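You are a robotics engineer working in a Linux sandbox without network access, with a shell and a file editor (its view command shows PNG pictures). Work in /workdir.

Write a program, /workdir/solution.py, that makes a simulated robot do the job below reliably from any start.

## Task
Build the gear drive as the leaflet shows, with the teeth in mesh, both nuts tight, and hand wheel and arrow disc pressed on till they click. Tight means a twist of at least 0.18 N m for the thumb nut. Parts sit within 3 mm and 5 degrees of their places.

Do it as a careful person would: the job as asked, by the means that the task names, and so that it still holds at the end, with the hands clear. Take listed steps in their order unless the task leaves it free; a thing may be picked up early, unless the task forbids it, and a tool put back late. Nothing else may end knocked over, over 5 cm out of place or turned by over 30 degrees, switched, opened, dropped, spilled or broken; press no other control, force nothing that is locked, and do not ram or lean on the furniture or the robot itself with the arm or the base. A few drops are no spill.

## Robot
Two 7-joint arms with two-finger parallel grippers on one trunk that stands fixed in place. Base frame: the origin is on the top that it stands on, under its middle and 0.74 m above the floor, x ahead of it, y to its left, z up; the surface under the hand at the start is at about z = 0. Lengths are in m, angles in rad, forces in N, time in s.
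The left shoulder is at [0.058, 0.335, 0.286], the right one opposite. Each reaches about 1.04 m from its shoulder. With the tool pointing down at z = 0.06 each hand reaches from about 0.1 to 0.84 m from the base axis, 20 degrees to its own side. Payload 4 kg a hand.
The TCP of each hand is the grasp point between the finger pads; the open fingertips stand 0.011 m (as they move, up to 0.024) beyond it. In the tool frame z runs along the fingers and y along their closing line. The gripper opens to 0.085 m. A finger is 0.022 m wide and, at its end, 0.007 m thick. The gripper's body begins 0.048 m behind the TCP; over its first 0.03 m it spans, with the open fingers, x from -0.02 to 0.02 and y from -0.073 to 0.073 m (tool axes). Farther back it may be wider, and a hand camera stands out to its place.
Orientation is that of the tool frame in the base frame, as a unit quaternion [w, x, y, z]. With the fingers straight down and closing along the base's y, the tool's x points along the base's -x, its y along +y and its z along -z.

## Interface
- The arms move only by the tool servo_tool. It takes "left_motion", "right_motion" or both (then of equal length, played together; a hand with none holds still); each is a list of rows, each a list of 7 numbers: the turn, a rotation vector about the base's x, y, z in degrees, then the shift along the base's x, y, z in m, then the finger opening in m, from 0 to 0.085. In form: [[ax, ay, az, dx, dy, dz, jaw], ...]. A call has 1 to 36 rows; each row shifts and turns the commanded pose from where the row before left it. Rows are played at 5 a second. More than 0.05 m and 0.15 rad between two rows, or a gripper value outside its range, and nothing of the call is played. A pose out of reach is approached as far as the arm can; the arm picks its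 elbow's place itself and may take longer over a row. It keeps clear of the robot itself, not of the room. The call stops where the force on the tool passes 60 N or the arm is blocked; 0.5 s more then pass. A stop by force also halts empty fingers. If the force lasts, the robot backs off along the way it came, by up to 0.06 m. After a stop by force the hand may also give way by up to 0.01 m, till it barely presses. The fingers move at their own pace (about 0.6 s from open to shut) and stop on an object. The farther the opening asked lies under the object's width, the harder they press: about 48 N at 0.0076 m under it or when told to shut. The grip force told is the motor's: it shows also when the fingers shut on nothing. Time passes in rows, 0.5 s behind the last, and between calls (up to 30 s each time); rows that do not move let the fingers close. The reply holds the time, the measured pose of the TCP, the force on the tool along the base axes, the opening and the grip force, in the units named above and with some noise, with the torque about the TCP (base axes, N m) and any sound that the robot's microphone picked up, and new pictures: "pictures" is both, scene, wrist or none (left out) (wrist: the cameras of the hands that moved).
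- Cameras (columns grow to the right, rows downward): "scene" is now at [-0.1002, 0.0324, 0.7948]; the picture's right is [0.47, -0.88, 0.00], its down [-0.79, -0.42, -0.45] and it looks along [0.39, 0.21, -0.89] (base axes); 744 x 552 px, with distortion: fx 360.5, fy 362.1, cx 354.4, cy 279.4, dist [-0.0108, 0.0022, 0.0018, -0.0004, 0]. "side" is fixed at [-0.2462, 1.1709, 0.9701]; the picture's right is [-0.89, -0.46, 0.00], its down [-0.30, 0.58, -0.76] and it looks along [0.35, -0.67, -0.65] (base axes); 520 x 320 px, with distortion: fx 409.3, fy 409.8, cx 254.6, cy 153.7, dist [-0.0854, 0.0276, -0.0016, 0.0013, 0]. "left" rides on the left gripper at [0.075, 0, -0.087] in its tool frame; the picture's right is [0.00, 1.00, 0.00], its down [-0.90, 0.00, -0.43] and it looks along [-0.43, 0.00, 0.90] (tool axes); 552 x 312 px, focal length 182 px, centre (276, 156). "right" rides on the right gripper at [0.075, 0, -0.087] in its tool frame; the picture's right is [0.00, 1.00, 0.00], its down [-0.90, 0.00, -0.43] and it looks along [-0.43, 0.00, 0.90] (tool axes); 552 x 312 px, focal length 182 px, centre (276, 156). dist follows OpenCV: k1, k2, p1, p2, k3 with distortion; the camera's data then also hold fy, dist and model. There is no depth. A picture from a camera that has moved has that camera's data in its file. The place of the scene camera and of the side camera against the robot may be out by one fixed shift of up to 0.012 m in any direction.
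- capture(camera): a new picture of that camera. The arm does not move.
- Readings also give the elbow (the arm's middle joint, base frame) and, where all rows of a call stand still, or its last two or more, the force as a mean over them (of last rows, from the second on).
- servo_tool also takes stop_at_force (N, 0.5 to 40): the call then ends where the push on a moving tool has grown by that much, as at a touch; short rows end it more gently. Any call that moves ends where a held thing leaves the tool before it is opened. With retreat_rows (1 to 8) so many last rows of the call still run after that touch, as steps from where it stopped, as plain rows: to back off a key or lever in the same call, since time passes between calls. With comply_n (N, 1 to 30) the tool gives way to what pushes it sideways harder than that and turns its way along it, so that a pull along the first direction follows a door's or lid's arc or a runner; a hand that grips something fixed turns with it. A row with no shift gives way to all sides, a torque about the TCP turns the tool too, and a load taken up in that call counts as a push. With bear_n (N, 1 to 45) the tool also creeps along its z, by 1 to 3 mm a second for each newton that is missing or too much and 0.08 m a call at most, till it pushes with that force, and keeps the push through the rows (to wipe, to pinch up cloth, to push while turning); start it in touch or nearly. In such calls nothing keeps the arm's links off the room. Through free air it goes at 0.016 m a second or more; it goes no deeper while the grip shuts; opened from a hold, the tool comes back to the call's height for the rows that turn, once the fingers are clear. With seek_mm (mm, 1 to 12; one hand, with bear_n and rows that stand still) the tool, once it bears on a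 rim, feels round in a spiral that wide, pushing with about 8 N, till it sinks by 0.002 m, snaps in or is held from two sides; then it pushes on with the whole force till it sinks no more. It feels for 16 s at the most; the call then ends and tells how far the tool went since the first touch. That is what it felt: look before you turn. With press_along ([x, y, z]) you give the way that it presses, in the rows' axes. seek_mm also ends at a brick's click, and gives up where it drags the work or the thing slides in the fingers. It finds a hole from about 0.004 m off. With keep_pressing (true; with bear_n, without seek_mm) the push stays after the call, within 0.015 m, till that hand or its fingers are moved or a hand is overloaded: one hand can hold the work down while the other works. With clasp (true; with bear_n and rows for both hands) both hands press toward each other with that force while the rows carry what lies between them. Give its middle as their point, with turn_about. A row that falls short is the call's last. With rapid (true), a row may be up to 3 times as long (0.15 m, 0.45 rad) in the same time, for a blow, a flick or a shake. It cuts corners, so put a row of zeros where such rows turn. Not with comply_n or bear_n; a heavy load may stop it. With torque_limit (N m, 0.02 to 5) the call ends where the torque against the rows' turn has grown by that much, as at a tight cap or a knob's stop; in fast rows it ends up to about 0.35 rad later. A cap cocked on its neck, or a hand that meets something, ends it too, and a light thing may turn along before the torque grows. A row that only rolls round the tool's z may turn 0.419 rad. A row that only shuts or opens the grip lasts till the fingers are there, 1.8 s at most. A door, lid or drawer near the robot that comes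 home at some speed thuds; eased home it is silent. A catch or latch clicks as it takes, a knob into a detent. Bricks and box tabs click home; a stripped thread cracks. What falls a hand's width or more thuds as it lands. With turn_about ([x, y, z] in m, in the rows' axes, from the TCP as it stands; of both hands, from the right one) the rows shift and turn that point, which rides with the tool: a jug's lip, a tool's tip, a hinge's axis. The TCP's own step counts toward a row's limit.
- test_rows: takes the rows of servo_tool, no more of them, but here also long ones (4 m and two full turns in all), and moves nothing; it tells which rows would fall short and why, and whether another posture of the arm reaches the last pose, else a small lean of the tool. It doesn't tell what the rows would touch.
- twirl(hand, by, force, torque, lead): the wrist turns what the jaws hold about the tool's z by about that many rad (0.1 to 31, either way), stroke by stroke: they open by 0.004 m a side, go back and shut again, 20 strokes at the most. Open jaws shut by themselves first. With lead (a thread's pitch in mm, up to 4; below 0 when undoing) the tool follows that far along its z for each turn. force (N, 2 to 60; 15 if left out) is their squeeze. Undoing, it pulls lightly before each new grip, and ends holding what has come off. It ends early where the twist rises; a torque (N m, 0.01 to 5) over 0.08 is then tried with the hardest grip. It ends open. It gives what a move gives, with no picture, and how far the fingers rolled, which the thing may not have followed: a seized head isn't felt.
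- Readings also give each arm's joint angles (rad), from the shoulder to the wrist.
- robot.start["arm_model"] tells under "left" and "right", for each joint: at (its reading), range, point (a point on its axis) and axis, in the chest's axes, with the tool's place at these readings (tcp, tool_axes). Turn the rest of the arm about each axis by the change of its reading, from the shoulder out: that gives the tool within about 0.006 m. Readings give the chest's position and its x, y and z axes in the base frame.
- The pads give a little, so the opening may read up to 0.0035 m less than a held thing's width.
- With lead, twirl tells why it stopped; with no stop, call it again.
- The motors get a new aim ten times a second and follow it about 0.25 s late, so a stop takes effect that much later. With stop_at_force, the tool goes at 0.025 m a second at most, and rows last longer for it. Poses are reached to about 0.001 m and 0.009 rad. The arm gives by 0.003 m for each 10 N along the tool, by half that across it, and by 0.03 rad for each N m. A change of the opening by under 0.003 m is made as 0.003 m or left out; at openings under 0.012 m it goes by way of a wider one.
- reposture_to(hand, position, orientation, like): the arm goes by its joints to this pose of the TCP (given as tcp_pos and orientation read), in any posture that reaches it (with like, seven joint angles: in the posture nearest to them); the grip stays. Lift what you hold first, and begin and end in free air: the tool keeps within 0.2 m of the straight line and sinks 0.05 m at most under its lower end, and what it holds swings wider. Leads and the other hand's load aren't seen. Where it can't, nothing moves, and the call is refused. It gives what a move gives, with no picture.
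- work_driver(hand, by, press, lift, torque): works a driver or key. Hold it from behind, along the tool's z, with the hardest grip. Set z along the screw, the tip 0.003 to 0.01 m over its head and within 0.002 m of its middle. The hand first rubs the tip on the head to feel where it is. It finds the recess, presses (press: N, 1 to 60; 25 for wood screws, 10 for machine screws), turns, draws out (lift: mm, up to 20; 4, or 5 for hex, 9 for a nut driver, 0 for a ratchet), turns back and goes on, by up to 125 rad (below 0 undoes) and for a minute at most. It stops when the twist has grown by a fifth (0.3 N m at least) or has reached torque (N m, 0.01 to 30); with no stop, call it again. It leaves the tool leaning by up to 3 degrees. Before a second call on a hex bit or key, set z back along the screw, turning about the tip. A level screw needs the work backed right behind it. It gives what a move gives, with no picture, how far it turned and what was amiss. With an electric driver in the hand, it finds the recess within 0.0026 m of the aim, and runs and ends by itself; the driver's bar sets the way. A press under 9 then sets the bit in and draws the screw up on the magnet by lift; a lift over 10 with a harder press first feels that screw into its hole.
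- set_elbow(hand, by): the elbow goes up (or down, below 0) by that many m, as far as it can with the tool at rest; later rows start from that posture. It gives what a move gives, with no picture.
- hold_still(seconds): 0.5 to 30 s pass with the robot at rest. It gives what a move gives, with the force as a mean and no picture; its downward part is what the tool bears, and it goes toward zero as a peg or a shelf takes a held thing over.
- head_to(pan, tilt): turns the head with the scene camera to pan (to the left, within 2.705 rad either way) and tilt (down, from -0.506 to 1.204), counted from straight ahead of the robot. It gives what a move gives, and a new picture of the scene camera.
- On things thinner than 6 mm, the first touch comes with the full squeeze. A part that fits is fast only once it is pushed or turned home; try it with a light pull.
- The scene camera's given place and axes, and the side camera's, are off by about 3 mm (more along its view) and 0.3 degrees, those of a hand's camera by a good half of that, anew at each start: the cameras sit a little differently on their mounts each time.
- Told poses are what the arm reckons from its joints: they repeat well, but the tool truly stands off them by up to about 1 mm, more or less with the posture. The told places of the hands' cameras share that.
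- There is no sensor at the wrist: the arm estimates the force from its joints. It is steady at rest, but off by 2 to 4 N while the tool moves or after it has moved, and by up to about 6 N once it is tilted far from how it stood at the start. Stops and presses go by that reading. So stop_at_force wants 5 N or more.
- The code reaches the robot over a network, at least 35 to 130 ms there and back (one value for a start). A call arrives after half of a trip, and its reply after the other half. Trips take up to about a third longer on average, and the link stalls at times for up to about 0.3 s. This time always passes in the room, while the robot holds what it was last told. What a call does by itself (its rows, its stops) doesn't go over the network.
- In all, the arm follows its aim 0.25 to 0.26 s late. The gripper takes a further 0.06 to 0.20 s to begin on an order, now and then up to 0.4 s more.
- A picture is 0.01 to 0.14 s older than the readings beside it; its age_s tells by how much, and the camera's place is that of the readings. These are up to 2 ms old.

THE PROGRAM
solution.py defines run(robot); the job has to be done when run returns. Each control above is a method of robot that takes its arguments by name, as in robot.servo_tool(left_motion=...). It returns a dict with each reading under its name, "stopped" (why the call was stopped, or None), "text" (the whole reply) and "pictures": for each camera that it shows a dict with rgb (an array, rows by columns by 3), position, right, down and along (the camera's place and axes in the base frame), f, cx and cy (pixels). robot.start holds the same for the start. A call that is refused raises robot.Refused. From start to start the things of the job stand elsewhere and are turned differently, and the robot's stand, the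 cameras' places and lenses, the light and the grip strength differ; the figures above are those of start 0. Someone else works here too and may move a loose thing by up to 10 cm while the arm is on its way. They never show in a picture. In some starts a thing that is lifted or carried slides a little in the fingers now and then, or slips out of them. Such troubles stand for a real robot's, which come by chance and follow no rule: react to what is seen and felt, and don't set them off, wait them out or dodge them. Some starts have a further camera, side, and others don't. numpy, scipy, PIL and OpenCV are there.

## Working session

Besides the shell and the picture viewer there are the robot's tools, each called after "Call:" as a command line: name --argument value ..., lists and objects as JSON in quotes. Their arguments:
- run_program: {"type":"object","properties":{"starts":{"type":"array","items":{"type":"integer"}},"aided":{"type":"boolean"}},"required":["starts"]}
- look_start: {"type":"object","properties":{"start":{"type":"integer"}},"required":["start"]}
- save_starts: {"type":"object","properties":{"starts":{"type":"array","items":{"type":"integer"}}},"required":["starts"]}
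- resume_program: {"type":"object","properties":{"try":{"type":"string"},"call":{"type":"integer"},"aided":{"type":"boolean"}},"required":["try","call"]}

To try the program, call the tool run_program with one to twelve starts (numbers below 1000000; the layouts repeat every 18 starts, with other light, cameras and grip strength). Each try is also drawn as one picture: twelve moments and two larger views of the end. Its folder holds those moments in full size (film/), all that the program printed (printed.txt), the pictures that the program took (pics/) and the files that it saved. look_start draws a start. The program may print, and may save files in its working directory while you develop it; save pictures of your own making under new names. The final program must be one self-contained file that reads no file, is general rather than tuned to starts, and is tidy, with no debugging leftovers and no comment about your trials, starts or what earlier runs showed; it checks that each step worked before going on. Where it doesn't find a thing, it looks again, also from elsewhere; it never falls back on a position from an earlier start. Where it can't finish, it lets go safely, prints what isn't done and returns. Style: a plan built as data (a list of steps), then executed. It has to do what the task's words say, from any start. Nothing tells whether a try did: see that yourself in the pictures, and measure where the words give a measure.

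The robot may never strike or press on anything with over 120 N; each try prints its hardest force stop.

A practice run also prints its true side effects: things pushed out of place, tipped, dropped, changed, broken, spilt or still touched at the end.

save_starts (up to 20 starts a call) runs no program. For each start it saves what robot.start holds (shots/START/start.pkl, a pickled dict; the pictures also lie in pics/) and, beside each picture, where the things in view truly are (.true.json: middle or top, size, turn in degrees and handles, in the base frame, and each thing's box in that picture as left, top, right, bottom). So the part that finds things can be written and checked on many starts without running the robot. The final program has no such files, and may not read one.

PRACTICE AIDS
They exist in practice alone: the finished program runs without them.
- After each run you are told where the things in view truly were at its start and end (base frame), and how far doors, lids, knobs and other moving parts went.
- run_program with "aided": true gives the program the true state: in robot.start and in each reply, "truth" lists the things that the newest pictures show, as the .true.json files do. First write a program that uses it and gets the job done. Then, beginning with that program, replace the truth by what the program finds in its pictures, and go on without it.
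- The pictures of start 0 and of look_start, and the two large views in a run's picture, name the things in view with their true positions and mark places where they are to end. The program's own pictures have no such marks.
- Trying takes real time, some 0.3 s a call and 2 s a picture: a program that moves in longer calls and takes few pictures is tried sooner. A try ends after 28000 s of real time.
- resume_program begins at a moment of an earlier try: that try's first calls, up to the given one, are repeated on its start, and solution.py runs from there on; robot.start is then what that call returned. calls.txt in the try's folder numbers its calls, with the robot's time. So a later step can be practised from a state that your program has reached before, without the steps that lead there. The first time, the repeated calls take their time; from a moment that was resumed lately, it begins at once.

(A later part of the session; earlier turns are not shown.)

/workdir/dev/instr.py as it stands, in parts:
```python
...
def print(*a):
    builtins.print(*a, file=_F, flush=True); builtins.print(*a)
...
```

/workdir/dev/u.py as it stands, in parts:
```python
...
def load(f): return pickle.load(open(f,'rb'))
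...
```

Call:
run_program --starts '[500004,500005,500006,500007,500014,500015,500016,500017,500018,500019,500020,500021]' --aided false

```text
start 500004: the program ran to its end; ended at 2772 s after 1110 calls; force stops 0; side effects: none; picture: runs/037_start500004/film.png
truly, at the start (base frame, m): gear drive bed middle [0.303, 0.323, 0.031], turned -154.0 degrees; red pinion middle [0.415, 0.58, 0.03], turned -90.0 degrees; yellow double gear middle [0.33, 0.5, 0.015], turned -90.0 degrees; green double gear middle [0.325, 0.582, 0.015], turned -90.0 degrees; blue gear middle [0.415, 0.502, 0.02], turned -90.0 degrees; short spacer middle [0.154, 0.49, 0.005], turned 146.0 degrees; short spacer middle [0.138, 0.541, 0.005], turned 74.0 degrees; tall spacer middle [0.22, 0.602, 0.015], turned 107.0 degrees; bridge bar middle [0.345, -0.046, 0.016], turned 0.0 degrees; thumb nut middle [0.125, -0.029, 0.008], turned -85.0 degrees; thumb nut middle [0.116, 0.079, 0.008], turned -99.0 degrees; orange hand wheel middle [0.453, 0.075, 0.02], turned -157.0 degrees; black arrow disc middle [0.35, 0.022, 0.011], turned 0.0 degrees; gear tray middle [0.33, 0.54, 0.006], turned -90.0 degrees; gear drive leaflet middle [0.593, 0.352, 0.133], turned -87.0 degrees; fittings tray middle [0.345, 0.01, 0.007], turned -90.0 degrees
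truly, at the end (base frame, m): gear drive bed middle [0.303, 0.323, 0.031], turned -154.0 degrees; red pinion middle [0.357, 0.35, 0.037], turned -82.0 degrees; yellow double gear middle [0.322, 0.332, 0.022], turned -125.0 degrees; green double gear middle [0.285, 0.315, 0.032], turned -118.0 degrees; blue gear middle [0.249, 0.297, 0.047], turned -31.0 degrees; short spacer middle [0.321, 0.332, 0.036], turned 136.0 degrees; short spacer middle [0.285, 0.315, 0.017], turned -26.0 degrees; tall spacer middle [0.249, 0.297, 0.022], turned 114.0 degrees; bridge bar middle [0.344, -0.047, 0.026], turned 6.0 degrees; thumb nut middle [0.125, -0.029, 0.008], turned -85.0 degrees; thumb nut middle [0.116, 0.079, 0.008], turned -99.0 degrees; orange hand wheel middle [0.453, 0.075, 0.02], turned -157.0 degrees; black arrow disc middle [0.35, 0.022, 0.011], turned 0.0 degrees; teal t-shirt middle [0.292, 0.838, 0.044], its own corners (two of the hem, then the upper outer ends) [[0.198, 0.83, 0.003], [0.302, 0.856, 0.002], [0.211, 0.709, 0.012], [0.223, 0.897, 0.001]], the middle of its top edge [0.402, 0.806, 0.005], 12% lying open; gear tray middle [0.33, 0.54, 0.006], turned -90.0 degrees
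mount the bridge bar at +0 mm: the right arm was stopped on its way (stopped in row 5 (right hand): the held thing left the tool; the commanded pose is now the measured one)
mount the bridge bar at +0 mm: the bridge bar is nowhere to be seen
mount the bridge bar at +0 mm: the bridge bar is nowhere to be seen
mount the bridge bar at +0 mm: the bridge bar is nowhere to be seen
mount the bridge bar at +0 mm: no arm can bring the bridge bar to its place
mount the bridge bar at +0 mm: the bridge bar is nowhere to be seen
mount the bridge bar at +0 mm: no arm can bring the bridge bar to its place
mount the bridge bar at +0 mm: no arm can bring the bridge bar to its place
mount the bridge bar at +0 mm: no arm can bring the bridge bar to its place
mount the bridge bar at +0 mm: the bridge bar is nowhere to be seen
mount the bridge bar at +0 mm: the bridge bar is nowhere to be seen
mount the bridge bar at +0 mm: the bridge bar is nowhere to be seen
Not done: mount the bridge bar at +0 mm; mount the thumb nut at -110 mm; tighten the thumb nut at -110 mm; mount the thumb nut at +110 mm; tighten the thumb nut at +110 mm; mount the hand wheel at -60 mm; press the hand wheel at -60 mm; mount the arrow disc at +60 mm; press the arrow disc at +60 mm

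start 500005: the program ran to its end; ended at 843 s after 434 calls; force stops 0; side effects: none; picture: runs/037_start500005/film.png
truly, at the start (base frame, m): gear drive bed middle [0.253, -0.028, 0.031], turned -91.0 degrees; red pinion middle [0.415, 0.28, 0.03], turned -90.0 degrees; yellow double gear middle [0.33, 0.2, 0.015], turned -90.0 degrees; green double gear middle [0.325, 0.282, 0.015], turned -90.0 degrees; blue gear middle [0.415, 0.202, 0.02], turned -90.0 degrees; short spacer middle [0.141, 0.163, 0.005], turned -114.0 degrees; short spacer middle [0.052, 0.199, 0.005], turned -53.0 degrees; tall spacer middle [0.159, 0.215, 0.01], turned 15.0 degrees; bridge bar middle [0.345, -0.346, 0.016], turned 0.0 degrees; thumb nut middle [0.136, -0.23, 0.008], turned 148.0 degrees; thumb nut middle [0.152, -0.319, 0.008], turned -85.0 degrees; orange hand wheel middle [0.449, -0.227, 0.02], turned -51.0 degrees; black arrow disc middle [0.345, -0.252, 0.011], turned 29.0 degrees; gear tray middle [0.33, 0.24, 0.006], turned -90.0 degrees; gear drive leaflet middle [0.6, -0.028, 0.133], turned -91.0 degrees; fittings tray middle [0.345, -0.29, 0.007], turned -90.0 degrees
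truly, at the end (base frame, m): gear drive bed middle [0.252, -0.027, 0.031], turned -90.0 degrees; red pinion middle [0.252, 0.033, 0.037], turned -175.0 degrees; yellow double gear middle [0.252, -0.007, 0.022], turned -94.0 degrees; green double gear middle [0.252, -0.047, 0.032], turned -125.0 degrees; blue gear middle [0.252, -0.087, 0.047], turned -142.0 degrees; tall spacer middle [0.252, -0.087, 0.022], turned 15.0 degrees; bridge bar middle [0.252, -0.027, 0.046], turned 89.0 degrees; thumb nut middle [0.252, 0.083, 0.056], turned 61.0 degrees; thumb nut middle [0.251, -0.137, 0.056], turned -170.0 degrees; orange hand wheel middle [0.252, 0.033, 0.067], turned -90.0 degrees; black arrow disc middle [0.252, -0.087, 0.058], turned -92.0 degrees; teal t-shirt middle [0.292, 0.538, 0.044], its own corners (two of the hem, then the upper outer ends) [[0.198, 0.53, 0.003], [0.302, 0.556, 0.002], [0.211, 0.409, 0.012], [0.223, 0.597, 0.001]], the middle of its top edge [0.402, 0.506, 0.005], 12% lying open
The gear drive is built.

start 500006: the program ran to its end; ended at 1094 s after 641 calls; force stops 0; side effects: none; picture: runs/037_start500006/film.png
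truly, at the start (base frame, m): gear drive bed middle [0.28, 0.299, 0.031], turned -2.0 degrees; red pinion middle [0.415, 0.58, 0.03], turned -90.0 degrees; yellow double gear middle [0.33, 0.5, 0.015], turned -90.0 degrees; green double gear middle [0.325, 0.582, 0.015], turned -90.0 degrees; blue gear middle [0.415, 0.502, 0.02], turned -90.0 degrees; short spacer middle [0.194, 0.482, 0.005], turned 177.0 degrees; short spacer middle [0.176, 0.552, 0.005], turned -79.0 degrees; tall spacer middle [0.081, 0.496, 0.01], turned -170.0 degrees; bridge bar middle [0.345, -0.046, 0.016], turned 0.0 degrees; thumb nut middle [0.109, 0.054, 0.008], turned 137.0 degrees; thumb nut middle [0.248, 0.091, 0.014], turned 163.0 degrees; orange hand wheel middle [0.437, 0.059, 0.02], turned -48.0 degrees; black arrow disc middle [0.333, 0.045, 0.011], turned -90.0 degrees; gear tray middle [0.33, 0.54, 0.006], turned -90.0 degrees; gear drive leaflet middle [0.602, 0.266, 0.133], turned -89.0 degrees; fittings tray middle [0.345, 0.01, 0.007], turned -90.0 degrees
truly, at the end (base frame, m): gear drive bed middle [0.279, 0.299, 0.031], turned -2.0 degrees; red pinion middle [0.219, 0.301, 0.037], turned 161.0 degrees; yellow double gear middle [0.259, 0.3, 0.022], turned -153.0 degrees; green double gear middle [0.299, 0.298, 0.032], turned -146.0 degrees; blue gear middle [0.339, 0.298, 0.047], turned -57.0 degrees; short spacer middle [0.26, 0.3, 0.036], turned 175.0 degrees; short spacer middle [0.299, 0.299, 0.017], turned -61.0 degrees; tall spacer middle [0.339, 0.298, 0.022], turned 152.0 degrees; bridge bar middle [0.279, 0.299, 0.046], turned -2.0 degrees; thumb nut middle [0.169, 0.302, 0.056], turned 28.0 degrees; thumb nut middle [0.389, 0.296, 0.056], turned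 55.0 degrees; orange hand wheel middle [0.219, 0.301, 0.067], turned -2.0 degrees; black arrow disc middle [0.339, 0.298, 0.058], turned -1.0 degrees; teal t-shirt middle [0.292, 0.838, 0.044], its own corners (two of the hem, then the upper outer ends) [[0.198, 0.83, 0.003], [0.302, 0.856, 0.002], [0.211, 0.709, 0.012], [0.223, 0.897, 0.001]], the middle of its top edge [0.402, 0.806, 0.005], 12% lying open; gear tray middle [0.33, 0.54, 0.006], turned -90.0 degrees
The gear drive is built.

start 500007: the program ran to its end; ended at 936 s after 509 calls; force stops 0; side effects: none; picture: runs/037_start500007/film.png
truly, at the start (base frame, m): gear drive bed middle [0.247, 0.044, 0.031], turned -171.0 degrees; red pinion middle [0.415, 0.28, 0.03], turned -90.0 degrees; yellow double gear middle [0.33, 0.2, 0.015], turned -90.0 degrees; green double gear middle [0.325, 0.282, 0.015], turned -90.0 degrees; blue gear middle [0.415, 0.202, 0.02], turned -90.0 degrees; short spacer middle [0.158, 0.168, 0.005], turned 147.0 degrees; short spacer middle [0.235, 0.211, 0.01], turned 39.0 degrees; tall spacer middle [0.127, 0.238, 0.01], turned -151.0 degrees; bridge bar middle [0.345, -0.346, 0.016], turned 0.0 degrees; thumb nut middle [0.09, -0.208, 0.008], turned 119.0 degrees; thumb nut middle [0.194, -0.204, 0.01], turned 78.0 degrees; orange hand wheel middle [0.417, -0.275, 0.02], turned 69.0 degrees; black arrow disc middle [0.32, -0.221, 0.011], turned -113.0 degrees; gear drive leaflet middle [0.59, 0.046, 0.133], turned -91.0 degrees; fittings tray middle [0.345, -0.29, 0.007], turned -90.0 degrees; gear tray middle [0.33, 0.24, 0.006], turned -90.0 degrees
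truly, at the end (base frame, m): gear drive bed middle [0.246, 0.044, 0.031], turned -171.0 degrees; red pinion middle [0.306, 0.053, 0.037], turned -173.0 degrees; yellow double gear middle [0.266, 0.047, 0.022], turned -135.0 degrees; green double gear middle [0.227, 0.041, 0.032], turned -157.0 degrees; blue gear middle [0.187, 0.035, 0.047], turned -53.0 degrees; short spacer middle [0.227, 0.041, 0.017], turned 66.0 degrees; short spacer middle [0.266, 0.047, 0.036], turned 66.0 degrees; tall spacer middle [0.187, 0.035, 0.022], turned 128.0 degrees; bridge bar middle [0.247, 0.044, 0.046], turned 9.0 degrees; thumb nut middle [0.355, 0.061, 0.056], turned 153.0 degrees; thumb nut middle [0.137, 0.027, 0.056], turned 141.0 degrees; orange hand wheel middle [0.306, 0.053, 0.067], turned -170.0 degrees; black arrow disc middle [0.187, 0.035, 0.058], turned -170.0 degrees; teal t-shirt middle [0.292, 0.538, 0.044], its own corners (two of the hem, then the upper outer ends) [[0.198, 0.53, 0.003], [0.302, 0.556, 0.002], [0.211, 0.409, 0.012], [0.223, 0.597, 0.001]], the middle of its top edge [0.402, 0.506, 0.005], 12% lying open
The gear drive is built.

start 500014: the program ran to its end; ended at 907 s after 486 calls; force stops 0; side effects: none; picture: runs/037_start500014/film.png
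truly, at the start (base frame, m): gear drive bed middle [0.283, 0.049, 0.031], turned 159.0 degrees; red pinion middle [0.415, 0.28, 0.03], turned -90.0 degrees; yellow double gear middle [0.33, 0.2, 0.015], turned -90.0 degrees; green double gear middle [0.325, 0.282, 0.015], turned -90.0 degrees; blue gear middle [0.415, 0.202, 0.02], turned -90.0 degrees; short spacer middle [0.154, 0.296, 0.005], turned 41.0 degrees; short spacer middle [0.195, 0.318, 0.005], turned 48.0 degrees; tall spacer middle [0.106, 0.234, 0.01], turned 170.0 degrees; bridge bar middle [0.345, -0.346, 0.016], turned 0.0 degrees; thumb nut middle [0.162, -0.277, 0.008], turned -1.0 degrees; thumb nut middle [0.22, -0.276, 0.013], turned -84.0 degrees; orange hand wheel middle [0.444, -0.288, 0.02], turned 18.0 degrees; black arrow disc middle [0.35, -0.277, 0.011], turned 14.0 degrees; gear drive leaflet middle [0.595, -0.02, 0.133], turned -90.0 degrees; fittings tray middle [0.345, -0.29, 0.007], turned -90.0 degrees; gear tray middle [0.33, 0.24, 0.006], turned -90.0 degrees
truly, at the end (base frame, m): gear drive bed middle [0.283, 0.05, 0.031], turned 159.0 degrees; red pinion middle [0.339, 0.029, 0.037], turned -110.0 degrees; yellow double gear middle [0.302, 0.043, 0.022], turned -57.0 degrees; green double gear middle [0.264, 0.057, 0.032], turned -35.0 degrees; blue gear middle [0.227, 0.071, 0.047], turned -84.0 degrees; short spacer middle [0.264, 0.057, 0.017], turned 75.0 degrees; short spacer middle [0.301, 0.043, 0.036], turned 45.0 degrees; tall spacer middle [0.226, 0.071, 0.022], turned 168.0 degrees; bridge bar middle [0.283, 0.051, 0.046], turned -20.0 degrees; thumb nut middle [0.18, 0.089, 0.056], turned -10.0 degrees; thumb nut middle [0.386, 0.011, 0.056], turned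 -116.0 degrees; orange hand wheel middle [0.339, 0.029, 0.067], turned 160.0 degrees; black arrow disc middle [0.227, 0.071, 0.058], turned 159.0 degrees; teal t-shirt middle [0.292, 0.538, 0.044], its own corners (two of the hem, then the upper outer ends) [[0.198, 0.53, 0.003], [0.302, 0.556, 0.002], [0.211, 0.409, 0.012], [0.223, 0.597, 0.001]], the middle of its top edge [0.402, 0.506, 0.005], 12% lying open
mount the thumb nut at +110 mm: the thumb nut is not where it was
The gear drive is built.

start 500015: the program ran to its end; ended at 914 s after 489 calls; force stops 0; side effects: none; picture: runs/037_start500015/film.png
truly, at the start (base frame, m): gear drive bed middle [0.271, 0.047, 0.031], turned 0.0 degrees; red pinion middle [0.415, 0.38, 0.03], turned -90.0 degrees; yellow double gear middle [0.33, 0.3, 0.015], turned -90.0 degrees; green double gear middle [0.325, 0.382, 0.015], turned -90.0 degrees; blue gear middle [0.415, 0.302, 0.02], turned -90.0 degrees; short spacer middle [0.232, 0.316, 0.01], turned -9.0 degrees; short spacer middle [0.172, 0.38, 0.005], turned -118.0 degrees; tall spacer middle [0.111, 0.271, 0.01], turned -83.0 degrees; bridge bar middle [0.345, -0.246, 0.016], turned 0.0 degrees; thumb nut middle [0.131, -0.152, 0.008], turned -109.0 degrees; thumb nut middle [0.085, -0.207, 0.008], turned -52.0 degrees; orange hand wheel middle [0.425, -0.155, 0.02], turned -90.0 degrees; black arrow disc middle [0.302, -0.151, 0.011], turned -82.0 degrees; teal t-shirt middle [0.292, 0.638, 0.044], its own corners (two of the hem, then the upper outer ends) [[0.198, 0.63, 0.003], [0.302, 0.656, 0.002], [0.211, 0.509, 0.012], [0.223, 0.697, 0.001]], the middle of its top edge [0.402, 0.606, 0.005], 12% lying open;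 gear drive leaflet middle [0.595, 0.08, 0.133], turned -90.0 degrees; gear tray middle [0.33, 0.34, 0.006], turned -90.0 degrees
truly, at the end (base frame, m): gear drive bed middle [0.269, 0.049, 0.031], turned -1.0 degrees; red pinion middle [0.209, 0.05, 0.037], turned -2.0 degrees; yellow double gear middle [0.249, 0.049, 0.022], turned -144.0 degrees; green double gear middle [0.289, 0.049, 0.032], turned -167.0 degrees; blue gear middle [0.33, 0.048, 0.047], turned -62.0 degrees; short spacer middle [0.25, 0.05, 0.036], turned -28.0 degrees; short spacer middle [0.289, 0.049, 0.017], turned -158.0 degrees; tall spacer middle [0.33, 0.048, 0.022], turned -48.0 degrees; bridge bar middle [0.27, 0.05, 0.046], turned -1.0 degrees; thumb nut middle [0.379, 0.047, 0.056], turned -143.0 degrees; thumb nut middle [0.159, 0.051, 0.056], turned -35.0 degrees; orange hand wheel middle [0.209, 0.051, 0.067], turned 0.0 degrees; black arrow disc middle [0.33, 0.048, 0.058], turned -1.0 degrees; teal t-shirt middle [0.292, 0.638, 0.044], its own corners (two of the hem, then the upper outer ends) [[0.198, 0.63, 0.003], [0.302, 0.656, 0.002], [0.211, 0.509, 0.012], [0.223, 0.697, 0.001]], the middle of its top edge [0.402, 0.606, 0.005], 12% lying open
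mount the short spacer at +20 mm: the short spacer is not where it was
mount the bridge bar at +0 mm: the left arm was stopped on its way (stopped in row 5 (left hand): the held thing left the tool; the commanded pose is now the measured one)
The gear drive is built.

start 500016: the program ran to its end; ended at 839 s after 438 calls; force stops 0; side effects: none; picture: runs/037_start500016/film.png
truly, at the start (base frame, m): gear drive bed middle [0.306, -0.159, 0.031], turned 7.0 degrees; red pinion middle [0.415, 0.23, 0.03], turned -90.0 degrees; yellow double gear middle [0.33, 0.15, 0.015], turned -90.0 degrees; green double gear middle [0.325, 0.232, 0.015], turned -90.0 degrees; blue gear middle [0.415, 0.152, 0.02], turned -90.0 degrees; short spacer middle [0.155, 0.124, 0.005], turned -162.0 degrees; short spacer middle [0.125, 0.222, 0.005], turned 139.0 degrees; tall spacer middle [0.081, 0.167, 0.01], turned -28.0 degrees; bridge bar middle [0.345, -0.396, 0.016], turned 0.0 degrees; thumb nut middle [0.113, -0.252, 0.008], turned 138.0 degrees; thumb nut middle [0.24, -0.293, 0.013], turned 101.0 degrees; orange hand wheel middle [0.408, -0.329, 0.02], turned 49.0 degrees; black arrow disc middle [0.324, -0.271, 0.011], turned 138.0 degrees; fittings tray middle [0.345, -0.34, 0.007], turned -90.0 degrees; gear tray middle [0.33, 0.19, 0.006], turned -90.0 degrees; gear drive leaflet middle [0.599, -0.051, 0.133], turned -91.0 degrees
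truly, at the end (base frame, m): gear drive bed middle [0.306, -0.158, 0.031], turned 7.0 degrees; red pinion middle [0.247, -0.165, 0.037], turned -156.0 degrees; yellow double gear middle [0.287, -0.161, 0.022], turned -22.0 degrees; green double gear middle [0.326, -0.156, 0.032], turned -12.0 degrees; blue gear middle [0.366, -0.151, 0.047], turned -54.0 degrees; short spacer middle [0.287, -0.161, 0.036], turned -83.0 degrees; short spacer middle [0.326, -0.156, 0.017], turned 130.0 degrees; tall spacer middle [0.366, -0.151, 0.022], turned -23.0 degrees; bridge bar middle [0.306, -0.158, 0.046], turned 6.0 degrees; thumb nut middle [0.416, -0.146, 0.056], turned 56.0 degrees; thumb nut middle [0.197, -0.171, 0.056], turned 56.0 degrees; orange hand wheel middle [0.247, -0.165, 0.067], turned 6.0 degrees; black arrow disc middle [0.366, -0.151, 0.058], turned 7.0 degrees; teal t-shirt middle [0.292, 0.488, 0.044], its own corners (two of the hem, then the upper outer ends) [[0.198, 0.48, 0.003], [0.302, 0.506, 0.002], [0.211, 0.359, 0.012], [0.223, 0.547, 0.001]], the middle of its top edge [0.402, 0.456, 0.005], 12% lying open
The gear drive is built.

start 500017: the program ran to its end; ended at 923 s after 520 calls; force stops 0; side effects: none; picture: runs/037_start500017/film.png
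truly, at the start (base frame, m): gear drive bed middle [0.303, -0.161, 0.031], turned -13.0 degrees; red pinion middle [0.415, 0.18, 0.03], turned -90.0 degrees; yellow double gear middle [0.33, 0.1, 0.015], turned -90.0 degrees; green double gear middle [0.325, 0.182, 0.015], turned -90.0 degrees; blue gear middle [0.415, 0.102, 0.02], turned -90.0 degrees; short spacer middle [0.173, 0.177, 0.005], turned -66.0 degrees; short spacer middle [0.235, 0.235, 0.005], turned -11.0 degrees; tall spacer middle [0.111, 0.19, 0.01], turned -175.0 degrees; bridge bar middle [0.332, -0.431, 0.016], turned 1.0 degrees; thumb nut middle [0.21, -0.334, 0.013], turned -159.0 degrees; thumb nut middle [0.148, -0.392, 0.008], turned 68.0 degrees; orange hand wheel middle [0.407, -0.369, 0.02], turned -137.0 degrees; black arrow disc middle [0.329, -0.36, 0.011], turned -147.0 degrees; gear drive leaflet middle [0.588, -0.124, 0.133], turned -89.0 degrees; gear tray middle [0.33, 0.14, 0.006], turned -90.0 degrees
truly, at the end (base frame, m): gear drive bed middle [0.304, -0.16, 0.031], turned -13.0 degrees; red pinion middle [0.245, -0.147, 0.037], turned -79.0 degrees; yellow double gear middle [0.284, -0.156, 0.022], turned -46.0 degrees; green double gear middle [0.323, -0.165, 0.032], turned -30.0 degrees; blue gear middle [0.362, -0.174, 0.047], turned -75.0 degrees; short spacer middle [0.323, -0.165, 0.017], turned -133.0 degrees; short spacer middle [0.284, -0.156, 0.036], turned 66.0 degrees; tall spacer middle [0.362, -0.174, 0.022], turned -170.0 degrees; bridge bar middle [0.303, -0.16, 0.046], turned -13.0 degrees; thumb nut middle [0.196, -0.135, 0.056], turned 164.0 degrees; thumb nut middle [0.411, -0.185, 0.056], turned -56.0 degrees; orange hand wheel middle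 [0.245, -0.147, 0.067], turned -13.0 degrees; black arrow disc middle [0.362, -0.174, 0.058], turned -12.0 degrees; teal t-shirt middle [0.292, 0.438, 0.044], its own corners (two of the hem, then the upper outer ends) [[0.198, 0.43, 0.003], [0.302, 0.456, 0.002], [0.211, 0.309, 0.012], [0.223, 0.497, 0.001]], the middle of its top edge [0.402, 0.406, 0.005], 12% lying open
mount the bridge bar at +0 mm: the right arm was stopped on its way (stopped in row 5 (right hand): the held thing left the tool; the commanded pose is now the measured one)
The gear drive is built.

start 500018: the program ran to its end; ended at 892 s after 522 calls; force stops 0; side effects: none; picture: runs/037_start500018/film.png
truly, at the start (base frame, m): gear drive bed middle [0.326, 0.012, 0.031], turned 9.0 degrees; red pinion middle [0.415, 0.28, 0.03], turned -90.0 degrees; yellow double gear middle [0.33, 0.2, 0.015], turned -90.0 degrees; green double gear middle [0.325, 0.282, 0.015], turned -90.0 degrees; blue gear middle [0.415, 0.202, 0.02], turned -90.0 degrees; short spacer middle [0.051, 0.163, 0.005], turned -32.0 degrees; short spacer middle [0.228, 0.257, 0.01], turned 137.0 degrees; tall spacer middle [0.164, 0.171, 0.01], turned 30.0 degrees; bridge bar middle [0.345, -0.346, 0.016], turned 0.0 degrees; thumb nut middle [0.191, -0.214, 0.008], turned -147.0 degrees; thumb nut middle [0.237, -0.3, 0.013], turned 9.0 degrees; orange hand wheel middle [0.364, -0.245, 0.02], turned 13.0 degrees; black arrow disc middle [0.286, -0.226, 0.011], turned 79.0 degrees; gear drive leaflet middle [0.599, -0.075, 0.133], turned -90.0 degrees; gear tray middle [0.33, 0.24, 0.006], turned -90.0 degrees; fittings tray middle [0.345, -0.29, 0.007], turned -90.0 degrees
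truly, at the end (base frame, m): gear drive bed middle [0.326, 0.013, 0.031], turned 9.0 degrees; red pinion middle [0.266, 0.003, 0.037], turned -99.0 degrees; yellow double gear middle [0.306, 0.01, 0.022], turned -140.0 degrees; green double gear middle [0.346, 0.016, 0.032], turned -10.0 degrees; blue gear middle [0.385, 0.022, 0.047], turned -52.0 degrees; short spacer middle [0.345, 0.016, 0.017], turned 119.0 degrees; short spacer middle [0.306, 0.01, 0.036], turned 146.0 degrees; tall spacer middle [0.385, 0.022, 0.022], turned 57.0 degrees; bridge bar middle [0.326, 0.013, 0.046], turned 9.0 degrees; thumb nut middle [0.434, 0.029, 0.056], turned -156.0 degrees; thumb nut middle [0.217, -0.004, 0.056], turned 22.0 degrees; orange hand wheel middle [0.266, 0.003, 0.067], turned 9.0 degrees; black arrow disc middle [0.385, 0.022, 0.058], turned 9.0 degrees; teal t-shirt middle [0.292, 0.538, 0.044], its own corners (two of the hem, then the upper outer ends) [[0.198, 0.53, 0.003], [0.302, 0.556, 0.002], [0.211, 0.409, 0.012], [0.223, 0.597, 0.001]], the middle of its top edge [0.402, 0.506, 0.005], 12% lying open
mount the short spacer at +20 mm: the right arm was stopped on its way (stopped in row 12 (right hand): the held thing left the tool; the commanded pose is now the measured one)
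mount the short spacer at +20 mm: the short spacer is not at its place
mount the yellow double gear at -20 mm: the yellow double gear did not sit right and was put on again
The gear drive is built.

start 500019: the program ran to its end; ended at 886 s after 493 calls; force stops 0; side effects: none; picture: runs/037_start500019/film.png
truly, at the start (base frame, m): gear drive bed middle [0.338, -0.145, 0.031], turned -13.0 degrees; red pinion middle [0.415, 0.18, 0.03], turned -90.0 degrees; yellow double gear middle [0.33, 0.1, 0.015], turned -90.0 degrees; green double gear middle [0.325, 0.182, 0.015], turned -90.0 degrees; blue gear middle [0.415, 0.102, 0.02], turned -90.0 degrees; short spacer middle [0.221, 0.235, 0.005], turned -83.0 degrees; short spacer middle [0.141, 0.085, 0.005], turned -31.0 degrees; tall spacer middle [0.077, 0.125, 0.01], turned -26.0 degrees; bridge bar middle [0.345, -0.446, 0.016], turned 0.0 degrees; thumb nut middle [0.176, -0.347, 0.008], turned -75.0 degrees; thumb nut middle [0.25, -0.388, 0.013], turned -90.0 degrees; orange hand wheel middle [0.425, -0.355, 0.02], turned -90.0 degrees; black arrow disc middle [0.309, -0.385, 0.011], turned -65.0 degrees; gear tray middle [0.33, 0.14, 0.006], turned -90.0 degrees; gear drive leaflet middle [0.602, -0.108, 0.133], turned -90.0 degrees; fittings tray middle [0.345, -0.39, 0.007], turned -90.0 degrees
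truly, at the end (base frame, m): gear drive bed middle [0.338, -0.145, 0.031], turned -13.0 degrees; red pinion middle [0.28, -0.131, 0.037], turned -85.0 degrees; yellow double gear middle [0.319, -0.14, 0.022], turned -42.0 degrees; green double gear middle [0.357, -0.15, 0.032], turned -32.0 degrees; blue gear middle [0.396, -0.159, 0.047], turned -74.0 degrees; short spacer middle [0.318, -0.14, 0.036], turned -6.0 degrees; short spacer middle [0.357, -0.149, 0.017], turned -63.0 degrees; tall spacer middle [0.396, -0.159, 0.022], turned -21.0 degrees; bridge bar middle [0.337, -0.145, 0.046], turned -13.0 degrees; thumb nut middle [0.231, -0.12, 0.056], turned -70.0 degrees; thumb nut middle [0.445, -0.17, 0.056], turned -63.0 degrees; orange hand wheel middle [0.28, -0.131, 0.067], turned -13.0 degrees; black arrow disc middle [0.396, -0.159, 0.058], turned -13.0 degrees; teal t-shirt middle [0.292, 0.438, 0.044], its own corners (two of the hem, then the upper outer ends) [[0.198, 0.43, 0.003], [0.302, 0.456, 0.002], [0.211, 0.309, 0.012], [0.223, 0.497, 0.001]], the middle of its top edge [0.402, 0.406, 0.005], 12% lying open; fittings tray middle [0.345, -0.39, 0.007], turned -90.0 degrees
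mount the thumb nut at -110 mm: the thumb nut has slipped in the fingers
The gear drive is built.

start 500020: the program ran to its end; ended at 970 s after 513 calls; force stops 0; side effects: none; picture: runs/037_start500020/film.png
truly, at the start (base frame, m): gear drive bed middle [0.317, 0.247, 0.031], turned -61.0 degrees; red pinion middle [0.633, 0.4, 0.03], turned -135.0 degrees; yellow double gear middle [0.516, 0.403, 0.015], turned -135.0 degrees; green double gear middle [0.571, 0.465, 0.015], turned -135.0 degrees; blue gear middle [0.578, 0.344, 0.02], turned -135.0 degrees; short spacer middle [0.496, 0.541, 0.01], turned -35.0 degrees; short spacer middle [0.336, 0.538, 0.005], turned -140.0 degrees; tall spacer middle [0.348, 0.619, 0.01], turned -176.0 degrees; bridge bar middle [0.141, 0.006, 0.016], turned -45.0 degrees; thumb nut middle [0.06, 0.192, 0.008], turned 125.0 degrees; thumb nut middle [0.158, 0.164, 0.013], turned 18.0 degrees; orange hand wheel middle [0.262, 0.014, 0.02], turned -135.0 degrees; black arrow disc middle [0.171, 0.085, 0.011], turned -50.0 degrees; gear drive leaflet middle [0.548, 0.06, 0.133], turned -135.0 degrees; gear tray middle [0.544, 0.431, 0.006], turned -135.0 degrees; fittings tray middle [0.18, 0.046, 0.007], turned -135.0 degrees
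truly, at the end (base frame, m): gear drive bed middle [0.317, 0.248, 0.031], turned -61.0 degrees; red pinion middle [0.288, 0.3, 0.037], turned -157.0 degrees; yellow double gear middle [0.308, 0.265, 0.022], turned -58.0 degrees; green double gear middle [0.327, 0.23, 0.032], turned -81.0 degrees; blue gear middle [0.346, 0.195, 0.047], turned -121.0 degrees; short spacer middle [0.308, 0.265, 0.036], turned -60.0 degrees; short spacer middle [0.327, 0.23, 0.017], turned 159.0 degrees; tall spacer middle [0.346, 0.195, 0.022], turned 177.0 degrees; bridge bar middle [0.318, 0.247, 0.046], turned -62.0 degrees; thumb nut middle [0.264, 0.344, 0.056], turned 45.0 degrees; thumb nut middle [0.37, 0.151, 0.056], turned 70.0 degrees; orange hand wheel middle [0.288, 0.3, 0.067], turned -62.0 degrees; black arrow disc middle [0.346, 0.195, 0.058], turned -60.0 degrees
The gear drive is built.

start 500021: the program ran to its end; ended at 831 s after 469 calls; force stops 0; side effects: none; picture: runs/037_start500021/film.png
truly, at the start (base frame, m): gear drive bed middle [0.296, -0.16, 0.031], turned 161.0 degrees; red pinion middle [0.415, 0.18, 0.03], turned -90.0 degrees; yellow double gear middle [0.33, 0.1, 0.015], turned -90.0 degrees; green double gear middle [0.325, 0.182, 0.015], turned -90.0 degrees; blue gear middle [0.415, 0.102, 0.02], turned -90.0 degrees; short spacer middle [0.231, 0.236, 0.005], turned 159.0 degrees; short spacer middle [0.136, 0.136, 0.005], turned 88.0 degrees; tall spacer middle [0.099, 0.106, 0.01], turned 143.0 degrees; bridge bar middle [0.345, -0.446, 0.016], turned 0.0 degrees; thumb nut middle [0.152, -0.31, 0.008], turned 146.0 degrees; thumb nut middle [0.127, -0.392, 0.008], turned 146.0 degrees; orange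 hand wheel middle [0.457, -0.376, 0.02], turned -146.0 degrees; black arrow disc middle [0.322, -0.344, 0.011], turned 77.0 degrees; fittings tray middle [0.345, -0.39, 0.007], turned -90.0 degrees; gear drive leaflet middle [0.595, -0.12, 0.133], turned -90.0 degrees; gear tray middle [0.33, 0.14, 0.006], turned -90.0 degrees
truly, at the end (base frame, m): gear drive bed middle [0.296, -0.159, 0.031], turned 160.0 degrees; red pinion middle [0.353, -0.18, 0.037], turned -91.0 degrees; yellow double gear middle [0.315, -0.166, 0.022], turned -48.0 degrees; green double gear middle [0.277, -0.152, 0.032], turned -39.0 degrees; blue gear middle [0.24, -0.139, 0.047], turned -80.0 degrees; short spacer middle [0.315, -0.166, 0.036], turned -130.0 degrees; short spacer middle [0.277, -0.152, 0.017], turned 15.0 degrees; tall spacer middle [0.24, -0.139, 0.022], turned 159.0 degrees; bridge bar middle [0.295, -0.159, 0.046], turned -20.0 degrees; thumb nut middle [0.192, -0.122, 0.056], turned 124.0 degrees; thumb nut middle [0.399, -0.197, 0.056], turned -8.0 degrees; orange hand wheel middle [0.353, -0.18, 0.067], turned 160.0 degrees; black arrow disc middle [0.24, -0.139, 0.058], turned 160.0 degrees; teal t-shirt middle [0.292, 0.438, 0.044], its own corners (two of the hem, then the upper outer ends) [[0.198, 0.43, 0.003], [0.302, 0.456, 0.002], [0.211, 0.309, 0.012], [0.223, 0.497, 0.001]], the middle of its top edge [0.402, 0.406, 0.005], 12% lying open; fittings tray middle [0.345, -0.39, 0.007], turned -90.0 degrees
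The gear drive is built.
```

```bash
cd /workdir; python - <<'E'
import json,glob,numpy as np,cv2
out=[]
for f in sorted(glob.glob('runs/037_start500004/pics/*.json'),key=lambda f:int(f.split('/')[-1].split('_')[0])):
    if 'scene' in f or 'side' in f or 'true' in f: continue
    d=json.load(open(f)); p=np.array([.344,-.047,.026])-d['position']; z=p@d['along']; u=p@d['right']/z*182+276; v=p@d['down']/z*182+156
    if z>0 and np.linalg.norm(p)<0.3 and 60<u<490 and 10<v<300: out.append(f[:-4]+'png')
print([o.split('/')[-1] for o in out])
t=[]
for f in out[:9]:
    im=cv2.imread(f); cv2.putText(im,f.split('/')[-1],(5,15),0,0.5,(0,0,255),1); t.append(im)
cv2.imwrite('tmp/bar.png',np.vstack([np.hstack(t[i:i+3]) for i in range(0,9,3)]))
E
sed -n 170,215p runs/037_start500004/calls.txt | tr '\n' ';'; cat dev/resume.py; cat dev/drop.py; cat dev/tip.py
```

```text
['219_right.png', '223_right.png', '226_right.png', '234_right.png', '269_right.png', '380_right.png', '468_right.png', '555_right.png', '558_right.png', '638_right.png', '720_right.png', '801_right.png', '869_right.png', '949_right.png', '1029_right.png', '1106_right.png']
170 314.8 s servo_tool;171 314.9 s capture;172 316.9 s test_rows;173 318.7 s servo_tool;174 318.7 s capture;175 318.9 s test_rows;176 320.9 s servo_tool;177 320.9 s capture;178 321.1 s test_rows;179 327.5 s servo_tool;180 327.5 s capture;181 327.7 s test_rows;182 329.7 s servo_tool;183 329.7 s capture;184 333.5 s test_rows;185 336.3 s servo_tool;186 336.4 s capture;187 338.9 s test_rows;188 342.2 s servo_tool;189 345.6 s servo_tool;190 345.6 s capture;191 348.9 s servo_tool;192 350.0 s servo_tool;193 350.1 s capture;194 351.6 s servo_tool;195 351.6 s test_rows;196 355.8 s servo_tool;197 355.9 s capture;198 358.1 s test_rows;199 361.3 s servo_tool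;200 361.4 s capture;201 386.3 s test_rows;202 389.6 s servo_tool;203 389.7 s capture;204 413.0 s test_rows;205 420.7 s servo_tool;206 421.5 s servo_tool;207 421.6 s capture;208 421.9 s capture;209 422.0 s capture;210 445.0 s test_rows;211 453.5 s servo_tool;212 455.9 s servo_tool;213 455.9 s capture;214 458.1 s test_rows;215 465.9 s servo_tool;
# ---- DEV: goes on after a drop, with what is built taken from the truth
def _run(robot):
    pics = {}; T = {}
    for c in ('left', 'right', 'scene'):
        d = robot.capture(camera=c); pics[c] = d['pictures'][c]
        T.update({(t['name'], round(t['centre'][0], 2), round(t['centre'][1], 2)): t for t in d['truth']})
    robot.start = dict(robot.hold_still(seconds=0.5), pictures=pics)
    job = Job(robot); b = [t for t in T.values() if 'bed' in t['name']][0]
    job.bed = frame(*b['centre'][:2], 0, b['yaw'] * DEG); steps = list(PLAN)
    while True:
        s = steps[0]
        t = [t for t in T.values() if s.part.name in t['name'] and length(carry(np.linalg.inv(job.bed), t['centre'])[:2] - [s.x * MM, 0]) < 4 * MM]
        if not t and s.part not in (SHORT, TALL): break
        job.built[s.mounting] = s.seat(t[0]['yaw'] * DEG - yaw_of(job.bed) if t else 0); steps.pop(0)
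    begin = job.begin_step
    def begin_step(): begin(); job.upset = job.lost = True
    job.begin_step = begin_step; job.survey()
    print(steps[0], job.do(steps[0])); job.finish(steps[0])

# ---- DEV: lets parts fall over the bed, for practice
_slide = Job.slide_on
_D = {}
def _drop(job, arm, step):
    rng = _D['rng']
    if step in _D['steps']:
        _D['steps'].remove(step)
        part = step.part
        if rng.random() < 0.08:
            stops = arm.poses_to_stand(carry(arm.bed, np.array([step.x, 0, step.entry + rng.uniform(10, 35)]) * MM), yaw_of(arm.bed) + job.spins(step))
        else:
            yaws = yaw_of(arm.bed) + rng.uniform(-0.5, 0.5) + np.array([0, np.pi]) if part is BAR else YAWS
            stops = arm.poses_to_stand(carry(arm.bed, [step.x * MM * 0.8 + rng.uniform(-0.06, 0.06), rng.uniform(-0.05, 0.05), 0.1]), yaws)
            stops[:, 2] = TRAVEL
            if rng.random() < 0.6: stops[:, :2] += rng.random() * (arm.aim[:2, 3] - stops[:, :2])
        job.approach(arm, stops, 0 * stops[:, 0])
        log('#### DROP', part.name, within(arm.bed, arm.tool @ arm.grip)[:3, 3] / MM)
        arm.set_jaw(part.width + 6 * MM); arm.set_jaw(part.width - 10 * MM)
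        arm.look()
        for t in _S['truth']:
            if part.name in t['name']: log('#### lies', carry(np.linalg.inv(arm.bed), t['centre']) / MM, 'tilt', t['tilt'], t['foot_top_z'])
        raise Setback('practice drop')
    return _slide(job, arm, step)
Job.slide_on = _drop
_run0 = _run
def _run(robot):
    _D['rng'] = rng = np.random.default_rng(int(abs(robot.start['pictures']['scene']['f']) * 1000))
    M = [s for s in PLAN if s.action == 'mount']
    _D['steps'] = [M[i] for i in rng.permutation(len(M))[:4]]
    _run0(robot)

# ---- DEV: tips parts over, for practice
_ways = ways_to_take
def _tip(job, arm, step, tilts, z):
    patch = job.table.patch; room = patch.distance(~job.table.bare)
    spots = patch.xy[::5, ::5][(room[::5, ::5] > 0.04) & (length(patch.xy[::5, ::5] - job.bed[:2, 3]) < 0.4) & (patch.xy[::5, ::5, 0] > 0.1)]
    i, yaws, tilt = combinations(range(len(spots)), YAWS, tilts)
    pts = np.c_[spots[i.astype(int)], 0 * yaws + z]
    poses = poses_that_put(carry(arm.grip, [0, 0, step.part.waist]), pts, yaws, tilt)
    _, c, r = arm.postures(poses)
    low = c[..., 2] - r
    bad = ((patch.read(room, c) < r) & (low < 0.065)).sum(1) + 10 * (low.min(1) < 0.008)
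    k = job.approach(arm, poses, 30 * bad - 40 * np.minimum(patch.read(room, pts), 0.09) + 2 * np.abs(tilt - tilts[0]) + 2 * length(pts - job.bed[:3, 3]))
    arm.load = None; arm.set_jaw(OPEN); arm.rise()
    return pts[k]
def _run(robot):
    global ways_to_take
    job = Job(robot); job.bed = next(job.leads(BED)); rng = np.random.default_rng(int(abs(robot.start['pictures']['scene']['f']) * 1000))
    job.awkwardness = lambda *a: 0
    for step in [PLAN[i] for i in rng.permutation([14, 12, 8, 6, 5, 3, 2])[:5]]:
        job.begin_step(); log('==', step)
        want = (15 if step.part in (TALL, SHORT) else rng.choice([45, 45, 15])) * DEG
        def ways_to_take(part, place):
            p, c = _ways(part, place); return p, c + 8 * np.abs(p[:, 4] - want)
        try:
            job.free_hands(step)
            arm, view, place = job.find(step); job.take(arm, step, view, place)
            p = _tip(job, arm, step, np.array([-80, -70]) * DEG, {RED: 0.04, TALL: 0.02, SHORT: 0.02, NUT: 0.025}.get(step.part, 0.035))
            v = job.look_at(arm, [*p[:2], 0])
            T = [t for t in _S['truth'] if step.part.name in t['name']]
            if T:
                t = min(T, key=lambda t: length(t['centre'] - p)); p = [*t['centre'][:2], 0]
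                job.look_at(arm, p); log('   tipped', t)
                job.look_at(arm, p, 0.19, 40 * DEG)
        except Setback as why: print(why)
    job.park()
    ways_to_take = _ways; del job.awkwardness; job.survey(); log('######## BUILD')
    begin = job.begin_step
    def begin_step(): begin(); job.upset = True
    job.begin_step = begin_step; steps = list(PLAN)
    while steps and job.do(steps[0]): steps.pop(0)
    job.finish((steps or PLAN)[0]); print(len(steps), 'left')
```

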